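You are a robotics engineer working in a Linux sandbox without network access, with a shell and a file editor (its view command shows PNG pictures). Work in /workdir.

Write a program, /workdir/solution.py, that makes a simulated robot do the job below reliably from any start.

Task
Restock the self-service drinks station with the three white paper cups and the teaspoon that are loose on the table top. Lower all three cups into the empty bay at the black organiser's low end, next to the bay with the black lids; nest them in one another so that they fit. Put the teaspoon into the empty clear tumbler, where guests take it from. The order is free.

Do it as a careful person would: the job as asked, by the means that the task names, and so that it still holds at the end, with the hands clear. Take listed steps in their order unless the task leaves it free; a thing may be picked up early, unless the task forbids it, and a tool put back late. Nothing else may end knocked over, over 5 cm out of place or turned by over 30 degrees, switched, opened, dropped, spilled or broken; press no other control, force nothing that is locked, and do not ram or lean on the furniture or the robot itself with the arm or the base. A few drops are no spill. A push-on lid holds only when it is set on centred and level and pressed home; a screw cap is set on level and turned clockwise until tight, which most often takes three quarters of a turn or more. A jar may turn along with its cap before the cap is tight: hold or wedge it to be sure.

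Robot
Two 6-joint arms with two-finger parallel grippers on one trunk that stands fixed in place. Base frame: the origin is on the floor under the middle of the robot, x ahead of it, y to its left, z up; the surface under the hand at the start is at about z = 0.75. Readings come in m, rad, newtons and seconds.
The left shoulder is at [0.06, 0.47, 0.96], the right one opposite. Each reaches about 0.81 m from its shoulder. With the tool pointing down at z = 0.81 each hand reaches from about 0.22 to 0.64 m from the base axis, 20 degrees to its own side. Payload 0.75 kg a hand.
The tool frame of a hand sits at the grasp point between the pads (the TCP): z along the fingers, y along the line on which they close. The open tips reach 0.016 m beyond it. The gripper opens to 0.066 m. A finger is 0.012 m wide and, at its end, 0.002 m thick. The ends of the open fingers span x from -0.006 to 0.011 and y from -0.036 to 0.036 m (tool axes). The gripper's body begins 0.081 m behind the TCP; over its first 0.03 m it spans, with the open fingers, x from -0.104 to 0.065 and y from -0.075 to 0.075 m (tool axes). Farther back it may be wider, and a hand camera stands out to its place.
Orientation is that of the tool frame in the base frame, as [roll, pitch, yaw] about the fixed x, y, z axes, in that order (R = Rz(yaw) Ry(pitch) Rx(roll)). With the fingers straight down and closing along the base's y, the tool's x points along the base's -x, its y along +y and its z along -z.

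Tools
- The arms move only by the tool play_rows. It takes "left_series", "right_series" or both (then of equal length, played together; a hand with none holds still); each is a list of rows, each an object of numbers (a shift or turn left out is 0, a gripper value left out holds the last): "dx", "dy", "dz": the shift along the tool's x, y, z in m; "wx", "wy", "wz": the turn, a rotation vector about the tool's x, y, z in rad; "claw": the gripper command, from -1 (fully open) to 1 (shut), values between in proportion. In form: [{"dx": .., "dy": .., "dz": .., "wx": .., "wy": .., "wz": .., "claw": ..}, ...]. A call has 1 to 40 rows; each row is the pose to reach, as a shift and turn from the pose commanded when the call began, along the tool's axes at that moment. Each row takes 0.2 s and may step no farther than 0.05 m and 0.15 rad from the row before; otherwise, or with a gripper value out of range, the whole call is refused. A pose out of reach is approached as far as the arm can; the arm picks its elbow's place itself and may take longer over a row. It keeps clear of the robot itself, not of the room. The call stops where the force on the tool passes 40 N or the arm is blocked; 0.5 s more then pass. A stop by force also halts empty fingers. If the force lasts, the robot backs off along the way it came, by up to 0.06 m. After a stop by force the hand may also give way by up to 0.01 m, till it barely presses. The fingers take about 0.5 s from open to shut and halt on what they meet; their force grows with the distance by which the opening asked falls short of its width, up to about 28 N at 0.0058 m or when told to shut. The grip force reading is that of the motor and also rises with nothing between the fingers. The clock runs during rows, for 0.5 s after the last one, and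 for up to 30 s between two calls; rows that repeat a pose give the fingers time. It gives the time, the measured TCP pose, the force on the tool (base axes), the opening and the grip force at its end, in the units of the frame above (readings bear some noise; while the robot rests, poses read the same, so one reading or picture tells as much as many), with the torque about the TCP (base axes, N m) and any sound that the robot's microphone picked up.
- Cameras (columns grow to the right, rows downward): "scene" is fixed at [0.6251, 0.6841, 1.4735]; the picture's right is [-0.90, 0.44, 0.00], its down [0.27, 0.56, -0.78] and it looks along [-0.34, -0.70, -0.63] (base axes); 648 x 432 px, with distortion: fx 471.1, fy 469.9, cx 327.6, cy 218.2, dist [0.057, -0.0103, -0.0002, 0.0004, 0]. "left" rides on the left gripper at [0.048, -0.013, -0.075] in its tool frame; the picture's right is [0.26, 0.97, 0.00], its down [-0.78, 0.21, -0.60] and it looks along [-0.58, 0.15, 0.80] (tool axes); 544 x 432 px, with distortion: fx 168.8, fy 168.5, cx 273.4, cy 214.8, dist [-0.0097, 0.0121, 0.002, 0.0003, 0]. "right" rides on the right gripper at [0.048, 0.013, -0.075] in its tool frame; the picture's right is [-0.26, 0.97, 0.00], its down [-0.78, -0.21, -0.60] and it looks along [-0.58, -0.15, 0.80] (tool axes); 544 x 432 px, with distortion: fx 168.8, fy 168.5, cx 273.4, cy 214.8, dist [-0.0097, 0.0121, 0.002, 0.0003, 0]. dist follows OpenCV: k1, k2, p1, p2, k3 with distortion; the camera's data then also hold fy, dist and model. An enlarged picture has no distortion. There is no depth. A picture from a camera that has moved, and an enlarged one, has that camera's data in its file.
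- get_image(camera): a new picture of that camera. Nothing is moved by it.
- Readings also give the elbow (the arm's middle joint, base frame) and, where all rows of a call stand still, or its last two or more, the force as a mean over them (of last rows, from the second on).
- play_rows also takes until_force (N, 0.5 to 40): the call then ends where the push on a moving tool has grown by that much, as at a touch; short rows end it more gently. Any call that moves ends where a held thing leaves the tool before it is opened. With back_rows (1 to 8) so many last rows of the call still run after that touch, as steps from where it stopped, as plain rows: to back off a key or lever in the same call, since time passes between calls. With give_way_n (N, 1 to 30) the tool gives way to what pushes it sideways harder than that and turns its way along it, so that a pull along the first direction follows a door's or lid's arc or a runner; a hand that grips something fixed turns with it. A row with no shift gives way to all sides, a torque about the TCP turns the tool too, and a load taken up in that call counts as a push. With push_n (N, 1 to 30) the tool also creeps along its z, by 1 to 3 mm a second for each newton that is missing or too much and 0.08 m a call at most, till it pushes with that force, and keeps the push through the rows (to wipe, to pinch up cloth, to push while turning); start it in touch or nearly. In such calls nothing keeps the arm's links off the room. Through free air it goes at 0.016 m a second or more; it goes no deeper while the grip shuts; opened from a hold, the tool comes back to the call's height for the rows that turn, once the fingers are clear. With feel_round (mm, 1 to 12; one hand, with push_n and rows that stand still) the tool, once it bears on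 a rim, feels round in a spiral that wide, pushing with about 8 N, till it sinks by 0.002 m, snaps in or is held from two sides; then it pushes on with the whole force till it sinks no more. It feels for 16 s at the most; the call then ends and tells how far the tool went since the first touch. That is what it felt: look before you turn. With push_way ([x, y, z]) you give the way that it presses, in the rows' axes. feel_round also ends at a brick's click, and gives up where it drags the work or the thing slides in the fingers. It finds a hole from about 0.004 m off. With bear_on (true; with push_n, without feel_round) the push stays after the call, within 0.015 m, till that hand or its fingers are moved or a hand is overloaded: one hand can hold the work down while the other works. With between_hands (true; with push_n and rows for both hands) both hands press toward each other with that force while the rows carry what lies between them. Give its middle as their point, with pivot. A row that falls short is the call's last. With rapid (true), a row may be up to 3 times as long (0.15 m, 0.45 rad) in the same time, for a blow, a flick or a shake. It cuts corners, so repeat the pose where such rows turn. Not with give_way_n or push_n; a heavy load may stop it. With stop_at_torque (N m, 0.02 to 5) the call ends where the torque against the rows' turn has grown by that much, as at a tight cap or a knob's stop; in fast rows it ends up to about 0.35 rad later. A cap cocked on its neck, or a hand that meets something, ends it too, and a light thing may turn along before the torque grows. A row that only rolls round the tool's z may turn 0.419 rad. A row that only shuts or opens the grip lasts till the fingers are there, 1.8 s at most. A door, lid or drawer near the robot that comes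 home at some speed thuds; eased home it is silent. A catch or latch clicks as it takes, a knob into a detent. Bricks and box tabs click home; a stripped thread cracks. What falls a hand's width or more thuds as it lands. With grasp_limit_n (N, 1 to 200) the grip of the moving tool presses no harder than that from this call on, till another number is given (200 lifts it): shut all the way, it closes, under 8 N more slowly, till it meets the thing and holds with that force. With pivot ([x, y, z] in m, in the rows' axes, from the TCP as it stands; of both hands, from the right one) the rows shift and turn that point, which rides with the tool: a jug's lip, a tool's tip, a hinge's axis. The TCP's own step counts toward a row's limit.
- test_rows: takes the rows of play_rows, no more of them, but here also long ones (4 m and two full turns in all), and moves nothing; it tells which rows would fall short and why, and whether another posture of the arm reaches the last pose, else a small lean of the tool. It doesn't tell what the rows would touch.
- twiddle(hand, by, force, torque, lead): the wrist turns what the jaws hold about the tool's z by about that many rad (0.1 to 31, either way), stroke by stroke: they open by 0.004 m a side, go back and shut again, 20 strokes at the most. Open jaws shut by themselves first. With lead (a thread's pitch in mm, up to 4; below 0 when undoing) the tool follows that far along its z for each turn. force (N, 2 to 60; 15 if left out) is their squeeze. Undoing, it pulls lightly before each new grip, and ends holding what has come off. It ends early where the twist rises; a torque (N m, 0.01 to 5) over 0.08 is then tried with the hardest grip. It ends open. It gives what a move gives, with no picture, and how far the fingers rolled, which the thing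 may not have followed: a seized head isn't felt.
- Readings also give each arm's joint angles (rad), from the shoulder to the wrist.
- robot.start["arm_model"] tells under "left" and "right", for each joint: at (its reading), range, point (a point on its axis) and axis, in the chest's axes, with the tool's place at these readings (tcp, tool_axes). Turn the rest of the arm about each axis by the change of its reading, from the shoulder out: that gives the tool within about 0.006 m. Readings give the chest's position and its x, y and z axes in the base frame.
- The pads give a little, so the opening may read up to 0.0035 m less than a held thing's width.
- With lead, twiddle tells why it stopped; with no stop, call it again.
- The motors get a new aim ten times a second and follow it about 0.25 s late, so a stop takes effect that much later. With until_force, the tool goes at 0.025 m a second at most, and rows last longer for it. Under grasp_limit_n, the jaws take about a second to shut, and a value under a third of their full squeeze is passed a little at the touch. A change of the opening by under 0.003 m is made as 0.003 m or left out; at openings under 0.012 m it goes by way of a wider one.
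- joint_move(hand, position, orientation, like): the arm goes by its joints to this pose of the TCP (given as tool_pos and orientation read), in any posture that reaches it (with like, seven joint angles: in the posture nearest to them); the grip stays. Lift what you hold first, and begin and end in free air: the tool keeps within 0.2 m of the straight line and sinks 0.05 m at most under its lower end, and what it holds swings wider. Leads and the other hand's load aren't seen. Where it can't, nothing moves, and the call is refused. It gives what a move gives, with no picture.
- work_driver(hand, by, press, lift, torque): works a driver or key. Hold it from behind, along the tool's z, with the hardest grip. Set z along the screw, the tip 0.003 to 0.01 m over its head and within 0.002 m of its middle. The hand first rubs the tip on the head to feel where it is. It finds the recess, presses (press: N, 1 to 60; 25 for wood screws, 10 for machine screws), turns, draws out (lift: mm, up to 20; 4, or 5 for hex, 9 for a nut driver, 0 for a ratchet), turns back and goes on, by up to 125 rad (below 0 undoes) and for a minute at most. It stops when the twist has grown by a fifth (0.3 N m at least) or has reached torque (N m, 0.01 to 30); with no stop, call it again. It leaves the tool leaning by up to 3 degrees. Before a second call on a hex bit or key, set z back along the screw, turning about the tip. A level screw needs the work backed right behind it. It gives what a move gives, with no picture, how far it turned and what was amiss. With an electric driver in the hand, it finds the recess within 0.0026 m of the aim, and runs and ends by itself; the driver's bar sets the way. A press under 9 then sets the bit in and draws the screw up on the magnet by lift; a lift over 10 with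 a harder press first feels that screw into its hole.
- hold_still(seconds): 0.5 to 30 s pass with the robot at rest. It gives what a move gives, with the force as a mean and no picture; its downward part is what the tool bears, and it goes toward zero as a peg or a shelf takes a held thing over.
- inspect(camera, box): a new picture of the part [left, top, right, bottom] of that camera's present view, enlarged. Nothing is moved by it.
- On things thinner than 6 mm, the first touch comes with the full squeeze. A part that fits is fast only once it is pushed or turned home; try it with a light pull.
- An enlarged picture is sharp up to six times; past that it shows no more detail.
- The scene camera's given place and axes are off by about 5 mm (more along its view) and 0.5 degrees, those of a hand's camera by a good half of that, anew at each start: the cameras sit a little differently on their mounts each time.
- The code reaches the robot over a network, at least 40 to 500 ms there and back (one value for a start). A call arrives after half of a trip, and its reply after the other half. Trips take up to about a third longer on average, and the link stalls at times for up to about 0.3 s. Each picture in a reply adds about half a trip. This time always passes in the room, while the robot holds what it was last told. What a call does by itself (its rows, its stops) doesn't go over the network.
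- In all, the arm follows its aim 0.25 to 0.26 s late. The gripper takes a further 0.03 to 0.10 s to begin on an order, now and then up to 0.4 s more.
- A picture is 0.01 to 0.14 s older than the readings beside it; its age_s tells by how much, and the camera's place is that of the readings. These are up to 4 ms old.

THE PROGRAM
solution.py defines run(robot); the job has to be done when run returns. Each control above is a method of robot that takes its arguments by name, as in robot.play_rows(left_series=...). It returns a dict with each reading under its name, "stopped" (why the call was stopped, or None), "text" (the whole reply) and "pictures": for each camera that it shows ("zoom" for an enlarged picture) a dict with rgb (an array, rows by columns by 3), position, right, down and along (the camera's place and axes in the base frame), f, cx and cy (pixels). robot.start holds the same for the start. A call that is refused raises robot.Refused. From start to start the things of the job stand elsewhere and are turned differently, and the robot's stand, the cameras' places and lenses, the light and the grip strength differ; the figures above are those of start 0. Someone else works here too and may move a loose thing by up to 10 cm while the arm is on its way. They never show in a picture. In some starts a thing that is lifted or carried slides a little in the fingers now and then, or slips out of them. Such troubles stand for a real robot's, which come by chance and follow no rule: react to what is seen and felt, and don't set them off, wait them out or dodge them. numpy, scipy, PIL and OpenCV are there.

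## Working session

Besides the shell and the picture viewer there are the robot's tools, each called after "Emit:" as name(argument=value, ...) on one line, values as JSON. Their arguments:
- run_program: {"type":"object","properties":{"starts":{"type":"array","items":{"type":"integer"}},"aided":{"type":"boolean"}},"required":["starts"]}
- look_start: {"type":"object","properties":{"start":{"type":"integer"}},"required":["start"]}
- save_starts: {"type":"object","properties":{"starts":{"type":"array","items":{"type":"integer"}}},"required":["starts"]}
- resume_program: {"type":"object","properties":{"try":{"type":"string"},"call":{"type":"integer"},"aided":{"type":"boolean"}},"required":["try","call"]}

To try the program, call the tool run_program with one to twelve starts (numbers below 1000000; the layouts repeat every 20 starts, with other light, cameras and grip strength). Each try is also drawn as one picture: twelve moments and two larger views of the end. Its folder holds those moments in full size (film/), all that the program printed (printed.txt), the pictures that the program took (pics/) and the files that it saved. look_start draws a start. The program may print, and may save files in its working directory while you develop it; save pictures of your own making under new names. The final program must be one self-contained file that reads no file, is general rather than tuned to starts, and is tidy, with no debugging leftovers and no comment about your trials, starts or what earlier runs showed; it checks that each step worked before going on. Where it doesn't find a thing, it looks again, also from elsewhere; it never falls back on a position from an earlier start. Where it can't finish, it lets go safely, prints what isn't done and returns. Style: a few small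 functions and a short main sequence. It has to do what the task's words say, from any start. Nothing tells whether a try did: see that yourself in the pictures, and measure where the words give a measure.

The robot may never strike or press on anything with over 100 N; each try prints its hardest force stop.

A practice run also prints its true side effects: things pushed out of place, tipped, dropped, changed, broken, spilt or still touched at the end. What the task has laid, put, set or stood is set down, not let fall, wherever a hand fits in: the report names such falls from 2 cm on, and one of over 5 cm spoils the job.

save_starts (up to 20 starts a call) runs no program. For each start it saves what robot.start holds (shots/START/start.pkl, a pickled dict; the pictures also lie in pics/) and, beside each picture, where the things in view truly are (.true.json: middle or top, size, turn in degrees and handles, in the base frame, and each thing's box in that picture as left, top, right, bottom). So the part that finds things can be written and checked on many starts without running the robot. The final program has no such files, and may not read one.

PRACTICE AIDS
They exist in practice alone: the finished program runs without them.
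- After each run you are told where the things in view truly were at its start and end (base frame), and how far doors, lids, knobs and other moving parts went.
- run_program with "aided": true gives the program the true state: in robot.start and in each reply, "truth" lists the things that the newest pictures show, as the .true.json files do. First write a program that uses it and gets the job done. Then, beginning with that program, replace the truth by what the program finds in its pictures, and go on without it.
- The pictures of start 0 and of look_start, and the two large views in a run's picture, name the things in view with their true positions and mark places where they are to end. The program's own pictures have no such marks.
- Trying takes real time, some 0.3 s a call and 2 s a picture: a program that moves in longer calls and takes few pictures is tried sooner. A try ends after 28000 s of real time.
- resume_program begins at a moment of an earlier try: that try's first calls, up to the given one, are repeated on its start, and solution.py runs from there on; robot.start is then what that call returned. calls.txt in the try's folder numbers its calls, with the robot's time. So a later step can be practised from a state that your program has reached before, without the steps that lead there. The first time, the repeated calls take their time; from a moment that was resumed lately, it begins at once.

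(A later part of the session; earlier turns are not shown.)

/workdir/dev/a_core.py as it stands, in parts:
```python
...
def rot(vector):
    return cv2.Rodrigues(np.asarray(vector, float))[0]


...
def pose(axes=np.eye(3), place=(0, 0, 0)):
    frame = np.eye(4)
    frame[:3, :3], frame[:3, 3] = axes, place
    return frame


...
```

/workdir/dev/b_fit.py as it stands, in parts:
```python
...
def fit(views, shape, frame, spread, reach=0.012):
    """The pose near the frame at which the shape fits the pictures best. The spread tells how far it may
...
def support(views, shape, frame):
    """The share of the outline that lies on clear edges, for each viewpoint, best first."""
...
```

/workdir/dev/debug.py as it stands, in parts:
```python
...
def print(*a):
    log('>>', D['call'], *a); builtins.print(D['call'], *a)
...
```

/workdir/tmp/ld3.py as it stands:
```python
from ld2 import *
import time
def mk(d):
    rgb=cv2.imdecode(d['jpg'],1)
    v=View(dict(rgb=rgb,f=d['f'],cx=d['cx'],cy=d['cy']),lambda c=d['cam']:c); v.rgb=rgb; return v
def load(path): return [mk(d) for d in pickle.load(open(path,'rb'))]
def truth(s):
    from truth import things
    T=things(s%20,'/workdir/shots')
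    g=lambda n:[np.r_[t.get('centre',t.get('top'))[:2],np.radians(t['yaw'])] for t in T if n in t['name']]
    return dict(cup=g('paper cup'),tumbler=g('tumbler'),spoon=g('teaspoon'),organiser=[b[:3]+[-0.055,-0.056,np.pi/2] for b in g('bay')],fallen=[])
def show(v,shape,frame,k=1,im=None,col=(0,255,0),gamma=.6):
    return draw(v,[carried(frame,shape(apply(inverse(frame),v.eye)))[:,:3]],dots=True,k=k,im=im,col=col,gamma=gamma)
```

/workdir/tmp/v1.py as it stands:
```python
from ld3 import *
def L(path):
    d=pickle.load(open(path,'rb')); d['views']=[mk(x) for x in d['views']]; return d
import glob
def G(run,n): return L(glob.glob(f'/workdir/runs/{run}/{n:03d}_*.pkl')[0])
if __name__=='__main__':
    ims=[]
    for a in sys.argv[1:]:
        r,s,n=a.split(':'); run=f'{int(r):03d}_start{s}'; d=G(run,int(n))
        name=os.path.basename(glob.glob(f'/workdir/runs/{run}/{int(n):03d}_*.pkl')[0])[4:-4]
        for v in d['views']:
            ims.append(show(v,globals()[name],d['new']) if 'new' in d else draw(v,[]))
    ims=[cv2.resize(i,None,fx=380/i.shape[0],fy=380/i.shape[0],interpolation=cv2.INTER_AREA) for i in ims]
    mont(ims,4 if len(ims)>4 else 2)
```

```bash
cd /workdir/runs; for s in 15 16 17; do grep "^\[" 009_start$s/log.txt | sed 's/.*spoon/spoon/' ; done; cd ../tmp; cat > u8.py <<'E'
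from v1 import *
roll=lambda f: round(float(np.arcsin(f[2,1])),2)
for s,ns in ((15,(25,26,29,30,31,32,33)),(16,(32,33,34,36,37)),(17,(23,26,27,28,30,31)),(1,(23,24,25)),(13,(23,24,25))):
    for n in ns:
        d=G(f'009_start{s}',n); V=d['views']; sc=lambda x: round(support(V,spoon,x)[:2]@[1,.5],2)
        out=[]
        for r in (0,0.1,0.2,0.3):
            sp=list(d['spread']); sp[3]=max(sp[3],r)
            f=fit(V,spoon,d['frame'],sp); out+=[sc(f),roll(f),'|']
        for r in (-.3,.3):
            f=fit(V,spoon,d['frame']@pose(place=[0,0,.008])@pose(rot([r,0,0]))@pose(place=[0,0,-.008]),d['spread']); out+=[sc(f),roll(f),'|']
        print(s,n,'held' if d['spread'][3] else 'rest',*out)
E
python u8.py
```

```text
spoon [0.448 0.021 0.75 ] scores [0.69 0.29] [0.91 0.25] [0.94 0.94] [0.88 0.41] 
spoon [0.448 0.02  0.75 ] scores [0.7  0.24] [0.91 0.23] [0.96 0.96] [0.87 0.38] 
spoon [0.448 0.021 0.75 ] scores [0.68 0.23] [0.92 0.2 ] [0.94 0.93] [0.87 0.45] 
spoon [0.448 0.021 0.75 ] scores [0.69 0.27] [0.92 0.22] [0.91 0.78] [0.86 0.43] 
spoon [0.448 0.021 0.75 ] scores [0.7  0.29] [0.92 0.34] [0.94 0.93] [0.85 0.45] 
spoon [0.441 0.035 0.75 ] scores [0.7  0.26] [0.91 0.32] [0.96 0.95] [0.81 0.42] 
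spoon [0.298 0.059 0.75 ] scores [0.68 0.26] [0.93 0.31] [0.93 0.81] [0.7  0.39] 
spoon [ 0.487 -0.144  0.812] scores [0.7  0.25] [0.88 0.28] [0.92 0.58] [0.85 0.83] 
spoon [ 0.344 -0.108  0.75 ] scores [0.54 0.22] [0.81 0.28] [1.   0.97] [0.68 0.51] 
spoon [ 0.344 -0.108  0.75 ] scores [0.48 0.22] [0.77 0.26] [1. 1.] [0.68 0.49] 
spoon [ 0.344 -0.108  0.75 ] scores [0.45 0.23] [0.78 0.26] [0.94 0.94] [0.66 0.55] 
spoon [ 0.343 -0.109  0.75 ] scores [0.49 0.21] [0.77 0.38] [0.91 0.91] [0.65 0.58] 
spoon [ 0.342 -0.11   0.75 ] scores [0.49 0.21] [0.77 0.34] [0.91 0.91] [0.68 0.56] 
spoon [ 0.284 -0.109  0.75 ] scores [0.44 0.23] [0.77 0.42] [0.93 0.9 ] [0.75 0.61] 
spoon [ 0.612 -0.093  0.813] scores [0.49 0.21] [0.76 0.4 ] [0.92 0.9 ] [0.73 0.66] 
spoon [ 0.322 -0.027  0.75 ] scores [0.43 0.28] [0.9  0.26] [0.96 0.93] [0.78 0.45] 
spoon [ 0.322 -0.028  0.75 ] scores [0.43 0.26] [0.9  0.32] [0.95 0.94] [0.79 0.46] 
spoon [ 0.322 -0.028  0.75 ] scores [0.39 0.26] [0.93 0.28] [0.99 0.91] [0.83 0.45] 
spoon [ 0.322 -0.027  0.75 ] scores [0.39 0.23] [0.91 0.24] [0.94 0.72] [0.84 0.43] 
spoon [ 0.319 -0.108  0.75 ] scores [0.41 0.27] [0.94 0.25] [0.99 0.75] [0.72 0.45] 
spoon [ 0.523 -0.111  0.812] scores [0.38 0.24] [0.88 0.29] [0.97 0.75] [0.81 0.58] 
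15 25 rest 1.34 0.0 | 1.39 -0.1 | 1.39 -0.1 | 1.39 -0.1 | 1.18 -0.3 | 1.12 0.3 |
15 26 rest 0.97 0.0 | 1.04 -0.07 | 1.03 -0.07 | 1.04 -0.07 | 0.9 -0.3 | 0.9 0.3 |
15 29 rest 1.27 0.0 | 1.45 0.19 | 1.45 0.2 | 1.45 0.2 | 1.1 -0.3 | 1.36 0.3 |
15 30 rest 0.92 0.0 | 0.97 0.16 | 1.02 -0.25 | 1.02 -0.25 | 0.97 -0.3 | 0.99 0.3 |
15 31 held 0.9 -0.03 | 0.88 -0.16 | 0.88 -0.16 | 0.89 -0.03 | 0.71 -0.11 | 0.78 0.22 |
15 32 held 0.96 -0.02 | 0.88 -0.01 | 0.97 -0.03 | 0.98 -0.03 | 0.89 -0.47 | 0.99 0.3 |
15 33 held 0.99 0.03 | 1.01 0.05 | 0.94 0.2 | 1.02 0.16 | 0.85 -0.49 | 0.97 0.27 |
16 32 rest 1.14 0.0 | 1.21 0.23 | 1.19 0.23 | 1.19 0.23 | 1.08 -0.3 | 1.27 0.3 |
16 33 rest 0.71 0.0 | 0.66 0.24 | 0.66 0.26 | 0.68 0.26 | 0.67 -0.3 | 0.66 0.3 |
16 34 held 0.62 -0.18 | 0.6 -0.37 | 0.6 -0.37 | 0.6 -0.44 | 0.58 -0.38 | 0.6 0.22 |
16 36 held 0.87 -0.13 | 0.9 -0.07 | 0.81 -0.11 | 0.87 -0.13 | 0.72 -0.15 | 0.76 -0.04 |
16 37 held 0.92 -0.18 | 0.9 -0.18 | 0.99 -0.18 | 0.93 -0.18 | 0.95 -0.17 | 1.05 0.03 |
17 23 rest 1.2 0.0 | 1.22 0.01 | 1.21 0.01 | 1.22 0.01 | 0.98 -0.3 | 1.12 0.3 |
17 26 rest 1.21 0.0 | 1.27 0.31 | 1.27 0.31 | 1.27 0.31 | 1.14 -0.3 | 1.38 0.3 |
17 27 rest 1.02 0.0 | 1.15 0.33 | 1.15 0.33 | 1.15 0.33 | 0.97 -0.3 | 1.14 0.3 |
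17 28 held 0.73 0.2 | 0.73 0.2 | 0.75 0.23 | 0.78 0.26 | 0.71 -0.18 | 0.8 0.31 |
17 30 held 0.85 0.15 | 0.9 0.05 | 0.97 -0.04 | 0.94 -0.05 | 1.07 -0.03 | 0.82 0.24 |
17 31 held 1.05 -0.06 | 1.05 -0.06 | 1.05 -0.06 | 1.05 -0.06 | 0.99 -0.15 | 0.84 0.05 |
1 23 rest 1.28 0.0 | 1.32 -0.03 | 1.32 -0.03 | 1.32 -0.03 | 1.14 -0.3 | 1.07 0.3 |
1 24 rest 1.12 0.0 | 1.16 -0.04 | 1.16 -0.04 | 1.14 -0.04 | 1.07 -0.3 | 1.1 0.3 |
1 25 held 1.05 -0.14 | 1.05 -0.14 | 1.05 -0.14 | 1.05 -0.14 | 1.0 -0.2 | 0.95 0.05 |
13 23 rest 1.29 0.0 | 1.28 -0.02 | 1.28 -0.02 | 1.28 -0.02 | 1.19 -0.3 | 1.11 0.3 |
13 24 rest 0.86 0.0 | 0.93 -0.05 | 0.93 -0.05 | 0.94 0.38 | 0.75 -0.3 | 0.89 0.3 |
13 25 held 0.86 -0.06 | 0.87 -0.07 | 0.86 -0.07 | 0.87 -0.07 | 0.86 -0.08 | 0.81 0.31 |
```

```bash
cd /workdir && ls && cat build.sh && wc -l dev/*.py && cat dev/a_core.py dev/b_fit.py
```

```text
build.sh
dev
pics
runs
shots
solution.py
start0
tmp
cd /workdir; cat dev/a_core.py dev/b_fit.py dev/b_shapes.py dev/c_robot.py dev/d_plan.py dev/e_job.py $@ > solution.py; python -c "import solution"; rm -rf __pycache__
  249 dev/a_core.py
  139 dev/b_fit.py
   67 dev/b_shapes.py
  255 dev/c_robot.py
  271 dev/d_plan.py
   81 dev/debug.py
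  176 dev/e_job.py
   28 dev/exp1.py
   34 dev/exp2.py
   97 dev/exp3.py
   22 dev/exp4.py
   46 dev/exp5.py
   18 dev/exp6.py
   81 dev/lib0.py
 1564 total
from copy import copy
from functools import cached_property
from itertools import product

import cv2
import numpy as np
from scipy.ndimage import gaussian_filter1d
from scipy.optimize import least_squares
from scipy.spatial.transform import Rotation

TABLE = 0.75
UP = np.array([0.0, 0.0, 1.0])
WORK_AREA = ((0.15, 0.90), (-0.44, 0.56))
MOST_TRANSFERS = 12
JOINTS = [0, 1, 3, 4, 5, 6]
HAND_VIEW = (90, 0, 454, 289)
CALIBRATION_POSES = [  # x, y, z, roll, lean, tip of the left hand; mirrored for the right one
    (0.36, 0.28, 1.04, 0.0, -0.4, 0.0), (0.36, 0.18, 1.02, 1.6, -0.4, 0.0), (0.36, 0.12, 1.02, 0.3, -0.1, 0.45),
    (0.30, 0.05, 0.99, -0.6, 0.25, 0.0), (0.32, 0.10, 1.00, -2.3, -0.3, 0.0), (0.48, 0.20, 1.00, -1.2, 0.0, -0.3),
    (0.34, 0.22, 1.08, -0.8, -0.3, 0.0)]
SURVEYS = [  # x, y, z, lean of the left hand, for a first look and two further ones
    [(0.30, 0.28, 1.07, -0.1), (0.42, 0.26, 1.07, 0.0), (0.50, 0.20, 1.07, 0.3), (0.34, 0.08, 1.05, 0.0)],
    [(0.34, 0.36, 1.04, -0.3), (0.53, 0.27, 1.03, 0.25), (0.44, 0.12, 1.02, 0.3), (0.30, 0.14, 1.02, -0.2)],
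    [(0.46, 0.38, 1.03, -0.2), (0.38, 0.18, 1.02, -0.3), (0.52, 0.12, 1.02, 0.5), (0.26, 0.03, 1.02, 0.0)]]


class Trouble(Exception):
    """A step did not work out."""


# ---------------------------------------------------------------- geometry

def unit(v):
    v = np.asarray(v, float)
    return v / np.linalg.norm(v, axis=-1, keepdims=True)


def rot(vector):
    return cv2.Rodrigues(np.asarray(vector, float))[0]


def rotvec(matrix):
    return Rotation.from_matrix(matrix[:3, :3]).as_rotvec()


def pose(axes=np.eye(3), place=(0, 0, 0)):
    frame = np.eye(4)
    frame[:3, :3], frame[:3, 3] = axes, place
    return frame


def inverse(frame):
    return pose(frame[:3, :3].T, -frame[:3, :3].T @ frame[:3, 3])


def apply(frame, points):
    return np.asarray(points) @ frame[:3, :3].T + frame[:3, 3]


def shifted(frame, by):
    return pose(frame[:3, :3], frame[:3, 3] + by)


def nudged(frame, change):
    """The frame shifted by change[:3] and turned about its own origin by change[3:]."""
    return pose(rot(change[3:]) @ frame[:3, :3], frame[:3, 3] + change[:3])


def difference(start, goal):
    """The change that nudges start onto goal."""
    return np.r_[goal[:3, 3] - start[:3, 3], rotvec(goal[:3, :3] @ start[:3, :3].T)]


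def angle_about(axis, start, goal):
    """The turn about the axis that brings one direction nearest to another."""
    return np.arctan2(axis @ np.cross(start, goal), start @ goal - (axis @ start) * (axis @ goal))


def heading(angle):
    return np.array([np.cos(angle), np.sin(angle), 0.0])


def tool_down(yaw, lean=0.0, tip=0.0):
    """Tool axes pointing down, leant towards the heading yaw and tipped about the tool's x."""
    return rot(UP * yaw) @ np.diag([-1.0, 1.0, -1.0]) @ rot([0, -lean, 0]) @ rot([tip, 0, 0])


def circle(radius, count=25, height=0.0):
    angles = np.linspace(0, 2 * np.pi, count)
    return np.c_[radius * np.cos(angles), radius * np.sin(angles), np.full(count, height)]


# ---------------------------------------------------------------- pictures

class Grid:
    """A level raster over the work area; rows run along x, columns along y."""

    def __init__(self, height, cell):
        self.cell, self.origin = cell, np.array([WORK_AREA[0][0], WORK_AREA[1][0], height])
        self.x, self.y = (np.arange(*span, cell) for span in WORK_AREA)

    def point(self, row, column):
        return self.origin + self.cell * np.stack([row, column, 0 * row], axis=-1)


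class View:
    """A picture and the camera that took it; locate() gives its place by the latest calibration."""

    def __init__(self, picture, locate):
        self.locate, self.size = locate, np.array(picture["rgb"].shape[1::-1])
        self.lens = np.array([[picture["f"], 0, picture["cx"]], [0, picture["f"], picture["cy"]], [0, 0, 1]])
        self.grey = np.sqrt(picture["rgb"].astype(np.float32) @ np.float32([0.2, 0.35, 0.45]) + 10)

    @property
    def eye(self):
        return self.locate()[:3, 3]

    @cached_property
    def slopes(self):
        """The brightness gradient, in units of its noise."""
        smooth = cv2.GaussianBlur(self.grey, (0, 0), 0.9)
        gradient = np.dstack([cv2.Sobel(smooth, -1, 1, 0), cv2.Sobel(smooth, -1, 0, 1)])
        return gradient / max(np.median(np.linalg.norm(gradient, axis=2)), 0.05)

    def project(self, points):
        """Pixels of the points; those behind the camera land far outside the picture."""
        rays = apply(inverse(self.locate()), points) @ self.lens.T
        return np.where(rays[:, 2:] > 0.005, rays[:, :2] / np.maximum(rays[:, 2:], 0.005), -1e4)

    def shows(self, pixels, margin=1):
        return ((pixels >= margin) & (pixels <= self.size - 1 - margin)).all(axis=-1)

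    def from_above(self, grid):
        """The picture redrawn on the grid, and where that is valid and not too oblique."""
        camera, eye = self.locate(), self.eye
        plane = np.c_[[0, grid.cell, 0], [grid.cell, 0, 0], grid.origin - eye]
        drawn = cv2.warpPerspective(self.grey, self.lens @ camera[:3, :3].T @ plane, (len(grid.y), len(grid.x)),
                                    flags=cv2.INTER_LINEAR | cv2.WARP_INVERSE_MAP, borderValue=-1e4)
        near = np.hypot(grid.x[:, None] - eye[0], grid.y - eye[1]) < 2 * (eye[2] - grid.origin[2])
        return np.maximum(drawn, 3), cv2.erode(((drawn > 0) & near).astype(np.uint8), np.ones((9, 9)))


def camera_pose(picture):
    axes = np.array([picture["right"], picture["down"], picture["along"]], float).T
    return pose(Rotation.from_matrix(axes).as_matrix(), picture["position"])


def on_table(camera, rays):
    """Where rays, given in the camera's axes, meet the table."""
    rays = rays @ camera[:3, :3].T
    return camera[:3, 3] + rays * ((TABLE - camera[2, 3]) / rays[:, 2])[:, None]


def texture(view, grid):
    """The fine pattern of the table top, whatever the light; zero where the view has none."""
    grey, valid = view.from_above(grid)
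    sharp, soft = (cv2.GaussianBlur(np.log(grey), (0, 0), blur / grid.cell) for blur in (0.0015, 0.006))
    return np.tanh((sharp - soft) / 0.015) * valid


def merged(layers):
    """The mean of layers that are zero where they have no data."""
    return np.sum(layers, axis=0) / np.maximum(np.count_nonzero(layers, axis=0), 1).astype(np.float32)


def peak_offset(before, at, after):
    return 0.5 * (before - after) / np.minimum(before + after - 2 * at, -1e-9)


def match_texture(seen, reference, grid, reach):
    """Pairs of grid points at which patches of the two patterns agree, outliers dropped."""
    half, reach = round(0.02 / grid.cell), round(reach / grid.cell)
    padded, pairs = np.pad(reference, reach), []
    for i in range(half, seen.shape[0] - half, half):
        for j in range(half, seen.shape[1] - half, half):
            patch = seen[i - half:i + half + 1, j - half:j + half + 1]
            if (patch == 0).mean() > 0.05:
                continue
            window = padded[i - half:i + half + 1 + 2 * reach, j - half:j + half + 1 + 2 * reach]
            fit = cv2.matchTemplate(window, patch, cv2.TM_CCOEFF_NORMED)
            a, b = np.unravel_index(fit.argmax(), fit.shape)
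            if fit[a, b] > 0.5 and 0 < a < 2 * reach and 0 < b < 2 * reach:
                pairs.append([i, j, i + a - reach + peak_offset(*fit[a - 1:a + 2, b]),
                              j + b - reach + peak_offset(*fit[a, b - 1:b + 2])])
    pairs = np.array(pairs, float).reshape(-1, 4)
    keep = np.zeros(len(pairs), bool)
    if len(pairs) >= 15:
        keep = cv2.findHomography(pairs[:, :2], pairs[:, 2:], cv2.RANSAC, 1.2, maxIters=5000)[1].ravel() > 0
    pairs = pairs[keep] if keep.sum() >= 15 else pairs[:0]
    return grid.point(*pairs[:, :2].T), grid.point(*pairs[:, 2:].T)


# ---------------------------------------------------------------- kinematics

class Chain:
    """The joints of one arm as the robot describes them."""

    def __init__(self, model, chest):
        self.zero, self.limits = np.array(model["at"])[JOINTS], np.array(model["range"])[JOINTS]
        self.points, self.axes = np.array(model["point"])[JOINTS] + chest, unit(np.array(model["axis"])[JOINTS])
        axes = Rotation.from_matrix(np.array(model["tool_axes"]).T).as_matrix()
        self.tool = pose(axes, np.array(model["tcp"]) + chest)

    def links(self, angles):
        """The tool's pose, and a point on each joint's axis and that axis."""
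        frame, points, axes = np.eye(4), [], []
        for point, axis, turn in zip(self.points, self.axes, angles - self.zero):
            points.append(apply(frame, point))
            axes.append(frame[:3, :3] @ axis)
            turned = rot(axis * turn)
            frame = frame @ pose(turned, point - turned @ point)
        return frame @ self.tool, np.array(points), np.array(axes)

    def forward(self, angles):
        return self.links(angles)[0]

    def solve(self, goal, angles):
        """The joint angles next to the given ones that put the tool at the goal, or None."""
        for _ in range(30):
            tool, points, axes = self.links(angles)
            error = difference(tool, goal)
            if np.abs(error).max() < 2e-5:
                return angles
            jacobian = np.c_[np.cross(axes, tool[:3, 3] - points), axes].T
            step = np.linalg.solve(jacobian.T @ jacobian + 1e-6 * np.eye(6), jacobian.T @ error)
            angles = angles + step * min(1, 0.5 / np.abs(step).max())
        return None

    def rough_solution(self, goal):
        """Joint angles for the goal in closed form, elbow up and wrist bent forward; None if out of reach."""
        shoulder, elbow, wrist = self.points[[1, 2, 4]]
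        target = apply(goal @ inverse(self.tool), wrist) - shoulder
        upper, lower, far = map(np.linalg.norm, (elbow - shoulder, wrist - elbow, target))
        if far > upper + lower:
            return None
        bend = np.arccos((far ** 2 - upper ** 2 - lower ** 2) / (2 * upper * lower))
        turns = np.zeros(6)
        turns[2] = bend - angle_about(self.axes[2], elbow - shoulder, wrist - elbow)
        turns[0] = angle_about(self.axes[0], wrist - shoulder, target)
        _, points, axes = self.links(self.zero + turns)
        turns[1] = angle_about(axes[1], points[4] - shoulder, target)
        _, _, axes = self.links(self.zero + turns)
        last = goal[:3, :3] @ self.tool[:3, :3].T @ self.axes[5]
        turns[3] = angle_about(axes[3], axes[5], last)
        _, _, axes = self.links(self.zero + turns)
        turns[4] = angle_about(axes[4], axes[5], last)
        tool, _, axes = self.links(self.zero + turns)
        turns[5] = angle_about(axes[5], tool[:3, 0], goal[:3, 0])
        return (self.zero + turns + np.pi) % (2 * np.pi) - np.pi


# ---------------------------------------------------------------- finding outlines in pictures
#
# A shape is a function of the eye's place in the thing's own frame. It gives the outline seen from there,
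# as rows of: point, direction, half width (of a band; 0 for an edge), shade (1 light band, -1 dark, 0 either).

STEP = 0.0002


def wire(path, half_width=0.0, shade=0, gap=0.004):
    """Outline rows along a broken line."""
    rows = []
    for start, end in zip(np.array(path[:-1], float), np.array(path[1:], float)):
        count = max(1, round(np.linalg.norm(end - start) / gap))
        rows += [[*(start + (i + 0.5) / count * (end - start)), *unit(end - start), half_width, shade]
                 for i in range(count)]
    return np.array(rows)


def carried(frame, outline):
    return np.c_[apply(frame, outline[:, :3]), outline[:, 3:6] @ frame[:3, :3].T, outline[:, 6:]]


def edge_table(view, shape, frame, reach):
    """Which points of the outline are in view; for those, how well an edge fits at each step across the
    outline, and how a shift and turn of the thing move them across it."""
    outline = carried(frame, shape(apply(inverse(frame), view.eye)))
    seen = view.shows(view.project(outline[:, :3]), 3)
    points, along, half_width, shade = np.split(outline[seen], [3, 6, 7], axis=1)
    pixels = view.project(points)
    jacobian = np.stack([view.project(points + 1e-4 * axis) - pixels for axis in np.eye(3)], axis=-1) / 1e-4
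    tangent = unit(np.einsum("nij,nj->ni", jacobian, along))
    normal = tangent[:, ::-1] * [1, -1]
    across = np.einsum("ni,nij->nj", normal, jacobian)
    scale = np.linalg.norm(across, axis=1, keepdims=True)
    steps = np.arange(-round(reach / STEP), round(reach / STEP) + 1) * STEP
    table = np.zeros((len(points), len(steps)))
    for side in (-1, 1) if seen.any() else ():
        places = pixels[:, None] + ((steps + side * half_width) * scale)[..., None] * normal[:, None]
        gradient = cv2.remap(view.slopes, places.astype(np.float32), None, cv2.INTER_CUBIC)
        rise = -side * np.einsum("nmi,ni->nm", gradient, normal)
        stray = np.abs(np.einsum("nmi,ni->nm", gradient, tangent))
        table += 0.5 * np.log1p(np.maximum(np.abs(rise) * np.where(rise * shade < 0, 0.4, 1) - stray, 0) / 2)
    across = across / scale @ frame[:3, :3]
    return seen, table, np.c_[across, np.cross(apply(inverse(frame), points), across)]


def best_change(table, slope, spread):
    """The shift and turn that put most of the outline on edges, by a narrowing random search."""
    random = np.random.default_rng(0)
    mean, scatter = np.zeros(6), np.eye(6)
    rows, last = np.arange(len(table)), table.shape[1] - 1
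    for _ in range(6 + 2 * np.count_nonzero(spread)):
        trials = random.multivariate_normal(mean, scatter, 400)
        places = (trials * spread) @ slope.T / STEP + last / 2
        soft = gaussian_filter1d(table, max(0.12 * places.std(axis=0).mean(), 0.5), axis=1, mode="nearest")
        low = np.clip(places.astype(int), 0, last - 1)
        part = np.clip(places - low, 0, 1)
        score = (soft[rows, low] * (1 - part) + soft[rows, low + 1] * part).sum(axis=1)
        best = trials[np.argsort(score - 0.2 * (trials ** 2).sum(axis=1))[-30:]]
        mean, scatter = best.mean(axis=0), 0.15 * scatter + np.cov(best.T)
    return mean * spread


def fit(views, shape, frame, spread, reach=0.012):
    """The pose near the frame at which the shape fits the pictures best. The spread tells how far it may
    shift along and turn about its own axes."""
    for share in (1, 0.3) if views else ():
        _, table, slope = map(np.concatenate, zip(*(edge_table(view, shape, frame, share * reach) for view in views)))
        if len(table) >= 12:
            frame = frame @ nudged(np.eye(4), best_change(table, slope, share * np.array(spread)))
    return frame


def support(views, shape, frame):
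    """The share of the outline that lies on clear edges, for each viewpoint, best first."""
    hits = {}
    for view in views:
        seen, table, _ = edge_table(view, shape, frame, 0.0014)
        seen[seen] = table[:, 1:-1].max(axis=1) > np.maximum(table[:, [0, -1]].max(axis=1), 0.8)
        hits[tuple(view.eye)] = hits.get(tuple(view.eye), False) | seen
    return np.array(sorted([hit.mean() for hit in hits.values()] + [0, 0, 0], reverse=True))


def edge_maps(views, height, cell, directions):
    """How clearly the views together show an edge of each direction at each cell of a level plane."""
    grid, field, count = Grid(height, cell / 2), 0, 0
    for view in views:
        grey, valid = view.from_above(grid)
        grey = cv2.GaussianBlur(grey, (0, 0), 0.8)
        gradient = cv2.Sobel(grey, -1, 0, 1) + 1j * cv2.Sobel(grey, -1, 1, 0)
        field, count = field - valid * gradient ** 2 / (np.abs(gradient) ** 2 + 0.5), count + valid
    field = field / np.sqrt(count + np.float32(1))
    real, imaginary = (cv2.GaussianBlur(part, (0, 0), 1.5)[::2, ::2] for part in (field.real, field.imag))
    return [np.maximum(real * float(np.cos(angle)) + imaginary * float(np.sin(angle)), 0)
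            for angle in np.arange(directions) * 2 * np.pi / directions]


def search(views, shape, height, turns, cell, count):
    """Level poses at that height, anywhere in the work area, at which the shape may be; likeliest first."""
    outline, directions = shape(UP), 12
    outline = outline[np.abs(outline[:, 5]) < 0.5]
    layers = np.round(outline[:, 2] / (2 * cell)).astype(int)
    pad = int(np.linalg.norm(outline[:, :2], axis=1).max() / cell) + 2
    maps = {layer: np.pad(edge_maps(views, height + 2 * cell * layer, cell, directions),
                          [(0, 0), (pad, pad), (pad, pad)]) for layer in set(layers)}
    rows, columns = np.array(maps[layers[0]].shape[1:]) - 2 * pad
    best, best_yaw = np.zeros((2, rows, columns))
    for yaw in np.arange(turns) * 2 * np.pi / turns:
        turned, score = carried(pose(rot(UP * yaw)), outline), np.zeros((rows, columns), np.float32)
        ways = np.round(np.arctan2(turned[:, 4], turned[:, 3]) / np.pi * directions).astype(int) % directions
        for layer, way, (i, j) in zip(layers, ways, np.round(turned[:, :2] / cell).astype(int) + pad):
            score += maps[layer][way, i:i + rows, j:j + columns]
        best_yaw[score > best], best = yaw, np.maximum(score, best)
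    peaks = np.argwhere(best == cv2.dilate(best, np.ones((9, 9))))
    peaks = peaks[np.argsort(-best[tuple(peaks.T)])[:count]]
    return [pose(rot(UP * best_yaw[i, j]), Grid(height, cell).point(i, j)) for i, j in peaks]


def rated(views, shape, guesses, spread):
    """The fitted pose for each guess, after its support from the three best viewpoints."""
    frames = (fit(views, shape, guess, spread) for guess in guesses)
    return [(support(views, shape, frame)[:3].mean(), frame) for frame in frames]


def find(views, shape, heights, turns=1, cell=0.002, count=5, lift=0.0):
    """Rated poses of a level thing that may be anywhere."""
    guesses = [frame for height in heights for frame in search(views, shape, height, turns, cell, count)]
    return rated(views, shape, guesses, [cell, cell, lift, 0, 0, np.pi / turns if turns > 1 else 0])


def likely(found, least):
    """The poses rated above that, best first."""
    return [frame for score, frame in sorted(found, key=lambda each: -each[0]) if score > least]


def likeliest(found, least):
    return next(iter(likely(found, least)), None)
```

```bash
cd /workdir && cat dev/b_shapes.py dev/c_robot.py
```

```text
# ---------------------------------------------------------------- the shapes of the things

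CUP_RIM, CUP_BASE, CUP_HEIGHT, NEST_STEP = 0.0435, 0.0288, 0.129, 0.016
CUP_TAPER = (CUP_RIM + 0.0005 - CUP_BASE) / CUP_HEIGHT
CUP_ON_SIDE = pose(rot([0, np.pi / 2 - 0.125, 0]), [0, 0, 0.0445])
TUMBLER_RIM, TUMBLER_HEIGHT, TUMBLER_DEPTH = 0.039, 0.091, 0.080
BAYS = np.array([[0.055, 0.056, 0.003], [0.055, -0.070, 0.003]])  # floors of the organiser's two low bays
LID_TOP, LIDS_HEIGHT = 0.040, 0.047
SPOON_TIP = np.array([0.069, 0.0, 0.010])


def ring(radius, half_width, shade):
    """The shape of a round rim about the origin."""
    outline = wire(circle(radius, 73), half_width, shade, gap=1)
    return lambda eye: outline


cup_rim, tumbler_rim, lid_top = ring(CUP_RIM, 0.0012, 1), ring(TUMBLER_RIM, 0.0011, -1), ring(LID_TOP, 0, 0)


def cup(eye):
    """A cup with its origin in the middle of its rim: the rim and, seen from outside, the sides and the foot."""
    top = CUP_BASE + CUP_TAPER * CUP_HEIGHT
    cosine = (top + CUP_TAPER * eye[2]) / max(np.hypot(eye[0], eye[1]), 1e-6)
    if abs(cosine) > 0.95:
        return cup_rim(eye)
    angles = np.arctan2(eye[1], eye[0]) + np.linspace(-1, 1, 17) * np.arccos(cosine)
    foot = [CUP_BASE * heading(angle) - CUP_HEIGHT * UP for angle in angles]
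    first, last = ((top - 0.01 * CUP_TAPER) * heading(angle) - 0.01 * UP for angle in angles[[0, -1]])
    return np.r_[cup_rim(eye), wire([first, *foot, last], gap=0.006)]


def fallen_cup(eye):
    """A cup on its side, with the origin on the table under its mouth and x out of the mouth."""
    return carried(CUP_ON_SIDE, cup(apply(inverse(CUP_ON_SIDE), eye)))


def spoon_outline():
    """The teaspoon as it lies, with the origin on the table under its middle and x towards the bowl."""
    handle = np.array([[-0.070, 0.0025, 0.0025], [-0.066, 0.0046, 0.0020], [-0.060, 0.0046, 0.0012],
                       [-0.050, 0.0045, 0.0017], [-0.035, 0.0039, 0.0038], [-0.020, 0.0033, 0.0070],
                       [0.000, 0.0026, 0.0106], [0.018, 0.0021, 0.0142]])
    bowl = [[0.047 + 0.0223 * np.cos(a), 0.0145 * np.sin(a), 0.010] for a in np.linspace(-2.75, 2.75, 29)]
    return np.r_[wire([*handle[::-1], *handle * [1, -1, 1]]), wire(bowl)]


def organiser_outline():
    """The organiser's upper edge, with the origin on the table under the middle of its low end."""
    side = np.array([[0.0, 0.1265, 0.0513], [0.179, 0.1265, 0.133], [0.289, 0.1265, 0.1337]])
    return np.r_[wire([*side, *side[::-1] * [1, -1, 1]], gap=0.01),
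                 wire([[0, 0.1265, 0.0545], [0, -0.1265, 0.0545]], gap=0.01)]


def finger_outline():
    """The edges of the open fingers that the hand's own camera sees, in the tool's frame."""
    inner = np.array([[-0.0139, 0.0364, -0.019], [-0.0012, 0.033, 0.016], [0.0085, 0.033, 0.016]])
    outer = np.array([[0.0085, 0.0341, 0.016], [0.0153, 0.0498, -0.019]])
    return np.concatenate([wire(edge * [1, side, 1], gap=0.002) for edge in (inner, outer) for side in (-1, 1)])


def fixed(outline):
    return lambda eye: outline


spoon, organiser, fingers = fixed(spoon_outline()), fixed(organiser_outline()), fixed(finger_outline())


# ---------------------------------------------------------------- cameras and arms

class Camera:
    """One of the robot's cameras; error holds its calibration."""

    def __init__(self, robot, name):
        self.robot, self.name, self.lens = robot, name, robot.start["pictures"][name]

    def enlarged(self, box):
        picture = self.robot.inspect(camera=self.name, box=[int(side) for side in box])["pictures"]["zoom"]
        return View(picture, self.placing(picture))

    def look_at(self, points, least=1.0):
        """Pictures, enlarged at least that many times, that together show the points."""
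        whole = View(self.lens, self.placing())
        size, pixels, centre = whole.size, whole.project(points), whole.lens[:2, 2]
        spread = (((pixels - centre) / self.lens["f"]) ** 2).sum(axis=1, keepdims=True)
        pixels = centre + (pixels - centre) * (1 + self.lens["dist"][0] * np.minimum(spread, 1))
        pixels = pixels[whole.shows(pixels)]
        if len(pixels) == 0:
            return []
        low, high = np.maximum(pixels.min(axis=0) - 6, 0), np.minimum(pixels.max(axis=0) + 6, size)
        tile = size * np.clip(((high - low) / size).max(), 1 / 6, 1 / least)
        counts = np.maximum(np.ceil((high - low - 12) / (tile - 12) - 1e-6), 1)
        offsets = [(np.arange(n) - (n - 1) / 2) * (step - 12) for n, step in zip(counts, tile)]
        corners = [np.clip((low + high - tile) / 2 + [x, y], 0, size - tile) for x in offsets[0] for y in offsets[1]]
        return [self.enlarged([*corner, *(corner + tile)]) for corner in corners
                if ((pixels >= corner) & (pixels <= corner + tile)).all(axis=1).any()]


class SceneCamera(Camera):
    ERROR_SPREAD = np.array([0.006] * 3 + [0.007] * 3)

    def __init__(self, robot):
        super().__init__(robot, "scene")
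        self.error, self.given = np.zeros(6), camera_pose(self.lens)

    def placing(self, picture=None):
        return lambda: nudged(self.given, self.error)

    def tiles(self):
        """Enlarged pictures that cover the work area."""
        grid = Grid(TABLE + 0.05, 0.02)
        return self.look_at(grid.point(*np.indices((len(grid.x), len(grid.y))).reshape(2, -1)), least=2.5)


class Hand(Camera):
    """An arm with its gripper and camera. Poses are true ones: the readings corrected by the calibration
    (offsets of the joints, of the arm's foot, of the camera on its mount, and of the fingers)."""

    ERROR_SPREAD = np.r_[[0.03, 0.002, 0.002, 0.07, 0.07, 0.07], [0.01] * 3, [0.007] * 3, [0.003] * 3, [0.005] * 3]
    OPEN = 0.066

    def __init__(self, robot, name):
        super().__init__(robot, name)
        self.side = 1 if name == "left" else -1
        self.chain = Chain(robot.start["arm_model"][name], robot.start["chest position"])
        self.shoulder = self.chain.points[1]
        self.error, self.finger_offset = np.zeros(len(self.ERROR_SPREAD)), np.zeros(3)
        self.mount = inverse(self.read(robot.start)) @ camera_pose(self.lens)
        self.aim, self.lags, self.ways = self.angles, np.zeros((3, 6)), np.zeros(6, int)

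    def read(self, reply):
        tool = pose(Rotation.from_euler("xyz", reply[self.name + "_orientation"]).as_matrix(),
                    reply[self.name + "_tool_pos"])
        self.angles = np.array(reply[self.name + "_joint angles"])[JOINTS]
        self.angles = self.angles_for(tool)
        self.width = reply[self.name + "_width"]
        return tool

    def angles_for(self, read_tool):
        """Joint angles from a read pose, which is given more finely than they are."""
        angles = self.chain.solve(read_tool, self.angles)
        return self.angles if angles is None else angles

    def foot(self):
        return nudged(pose(place=self.shoulder), self.error[6:12]) @ pose(place=-self.shoulder)

    def flange(self, angles):
        return self.foot() @ self.chain.forward(angles + self.error[:6])

    def tool(self, angles=None):
        return self.flange(self.angles if angles is None else angles) @ pose(place=self.finger_offset)

    def placing(self, picture=None):
        if picture is not None:
            self.angles = self.angles_for(camera_pose(picture) @ inverse(self.mount))
        angles = self.angles
        return lambda: self.flange(angles) @ nudged(self.mount, self.error[12:])

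    def find_fingers(self, views):
        """Finds where the fingers truly are from pictures of this hand's camera."""
        views = [copy(view) for view in views]
        for view in views:
            view.locate = lambda: nudged(self.mount, self.error[12:])
        self.finger_offset = fit(views, fingers, np.eye(4), [0.002] * 3 + [0] * 3, reach=0.008)[:3, 3]

    def radial(self, point):
        """The heading from the shoulder to the point."""
        return np.arctan2(point[1] - self.shoulder[1], point[0] - self.shoulder[0])

    def posture(self, goal, near=None):
        """Joint angles for a pose, well clear of the limits and of the stretched and straight-wrist postures."""
        flange = inverse(self.foot()) @ goal @ pose(place=-self.finger_offset)
        seed = self.chain.rough_solution(flange) if near is None else near + self.error[:6]
        angles = None if seed is None else self.chain.solve(flange, seed)
        if angles is None:
            return None
        angles = angles - self.error[:6]
        return angles if self.freedom(angles) > 0 else None

    def freedom(self, angles):
        """How far the posture is from the nearest limit."""
        low, high = self.chain.limits.T
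        return min((angles - low).min() - 0.03, (high - angles).min() - 0.03, angles[2] - 0.72, angles[4] - 0.2)

    def line(self, goal, start=None, step=0.01):
        """Postures along the straight way to a pose, or None where the arm cannot follow it."""
        path = [self.angles if start is None else start]
        first = self.tool(path[0])
        change = difference(first, goal)
        count = int(np.ceil(max(np.linalg.norm(change[:3]) / step, np.linalg.norm(change[3:]) / (5 * step), 1)))
        for part in np.arange(1, count + 1) / count:
            path.append(self.posture(nudged(first, change * part), path[-1]))
            if path[-1] is None:
                return None
        return path[1:]

    def play(self, aims, width=None):
        """Sends joint aims as rows; a stop leaves the commanded pose only roughly known."""
        origin, rows = inverse(self.chain.forward(self.aim)), []
        for aim in aims:
            step = origin @ self.chain.forward(aim)
            rows.append(dict(zip(("dx", "dy", "dz", "wx", "wy", "wz"), map(float, np.r_[step[:3, 3], rotvec(step)]))))
            if width is not None:
                rows[-1]["claw"] = float(1 - 2 * width / self.OPEN)
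        try:
            reply = self.robot.play_rows(**{self.name + "_series": rows})
        except self.robot.Refused as refusal:
            raise Trouble(f"the {self.name} arm refused a move: {refusal}")
        self.read(reply)
        self.aim = aims[-1]
        if reply["stopped"]:
            self.aim, self.ways[:] = self.angles, 0
            raise Trouble(f"the {self.name} arm stopped: {reply['stopped']}")

    def follow(self, path, width=None):
        """Moves through postures. Each joint is aimed ahead by the lag that its friction last showed in that
        direction."""
        for first in range(0, len(path), 39):
            before, lag, aims = self.angles, self.aim - self.angles, []
            for angles in path[first:first + 39] + [path[first:first + 39][-1]]:
                moves = np.abs(angles - before) > 0.0004
                self.ways = np.where(moves, np.sign(angles - before), self.ways).astype(int)
                wanted = np.where(self.ways == 0, lag, self.lags[self.ways, range(6)])
                before, lag = np.where(moves, angles, before), lag + np.clip(wanted - lag, -0.025, 0.025)
                aims.append(angles + lag)
            self.play(aims, width)
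            self.lags[self.ways, range(6)] = np.clip(self.aim - self.angles, -0.06, 0.06)

    def sweep(self, goal, start=None):
        """Postures evenly spaced in the joints up to the goal posture."""
        start = self.angles if start is None else start
        count = int(np.ceil(max(np.abs(goal - start) @ [0.6, 0.6, 0.45, 0.2, 0.2, 0] / 0.025,
                                np.abs(goal - start).sum() / 0.1, 1)))
        return list(np.linspace(start, goal, count + 1)[1:])

    def jump(self, goal):
        """A move by the joints through free air, after which the commanded pose is known."""
        tool = self.chain.forward(goal)
        self.read(self.robot.joint_move(hand=self.name, position=tool[:3, 3].tolist(),
                                        orientation=Rotation.from_matrix(tool[:3, :3]).as_euler("xyz").tolist(),
                                        like=np.insert(goal, 2, 0).tolist()))
        self.aim, self.ways[:] = goal, 0

    def roam(self, goal):
        """Goes to a posture high above the table, with the fingers open."""
        try:
            self.follow(self.sweep(goal), self.OPEN)
        except Trouble:
            self.jump(goal)

    def parking(self):
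        """The posture in which the arm is out of the way and out of the scene camera's view."""
        place = self.shoulder + [0.15, self.side * 0.22, 0.17]
        return self.posture(pose(tool_down(self.radial(place)), place))

    def park(self):
        self.roam(self.parking())
        self.jump(self.parking())

    def pictures_from(self, poses):
        """Takes a picture at each of the poses that is within reach, and parks."""
        views = []
        for goal in (goal for goal in map(self.posture, poses) if goal is not None):
            self.roam(goal)
            views.append(self.enlarged(HAND_VIEW))
        self.park()
        return views

    def move(self, goal, step=0.01):
        """Moves straight to a pose."""
        path = self.line(goal, step=step)
        if path is None:
            raise Trouble(f"the {self.name} arm cannot reach a pose")
        self.follow(path)

    def settle(self, goal, approach):
        """Comes in from the approach offset in stretches, each making up for the error of the one before."""
        for part in (0.4, 0):
            self.move(shifted(goal, part * approach), step=0.004)
        if difference(goal, self.tool())[:3] @ unit(approach) > 0.002:
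            self.move(goal)

    def grip(self, width):
        self.play([self.aim] * 4, width)

    def holds(self):
        return 0.0003 < self.width < 0.012


def calibrate(scene, hands):
    """Finds the errors of the arms and cameras from the table's pattern, seen by the scene camera and, in
    several postures, by each hand."""
    for hand in hands:
        hand.jump(hand.parking())
    tiles, own_views = scene.tiles(), []
    for hand in hands:
        own_views.append(hand.pictures_from(
            [pose(tool_down(hand.radial([x, hand.side * y]) + hand.side * roll, lean, hand.side * tip),
                  [x, hand.side * y, z]) for x, y, z, roll, lean, tip in CALIBRATION_POSES]))
    cameras = [scene, *hands]
    spread = np.concatenate([camera.ERROR_SPREAD for camera in cameras])

    def misfit(errors):
        for camera, error in zip(cameras, np.split(errors, np.cumsum([len(c.error) for c in cameras]))):
            camera.error = error
        fixed = tiles[0].locate()
        gaps = np.concatenate([on_table(view.locate(), own) - on_table(fixed, other) for view, own, other in pairs])
        gaps = gaps[:, :2].ravel() / cell * (scene.given[2, 3] - TABLE) / (fixed[2, 3] - TABLE)
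        return np.r_[gaps / (1 + gaps ** 2) ** 0.25, errors / spread]

    errors = np.zeros(len(spread))
    for cell, reach in ((0.002, 0.07), (0.001, 0.006)):
        grid = Grid(TABLE, cell)
        reference, pairs = merged([texture(tile, grid) for tile in tiles]), []
        for view in sum(own_views, []):
            own, other = match_texture(texture(view, grid), reference, grid, reach)
            pairs.append((view, apply(inverse(view.locate()), own), apply(inverse(tiles[0].locate()), other)))
        errors = least_squares(misfit, errors, x_scale=spread).x
        misfit(errors)
    for hand, views in zip(hands, own_views):
        hand.find_fingers(views)
```

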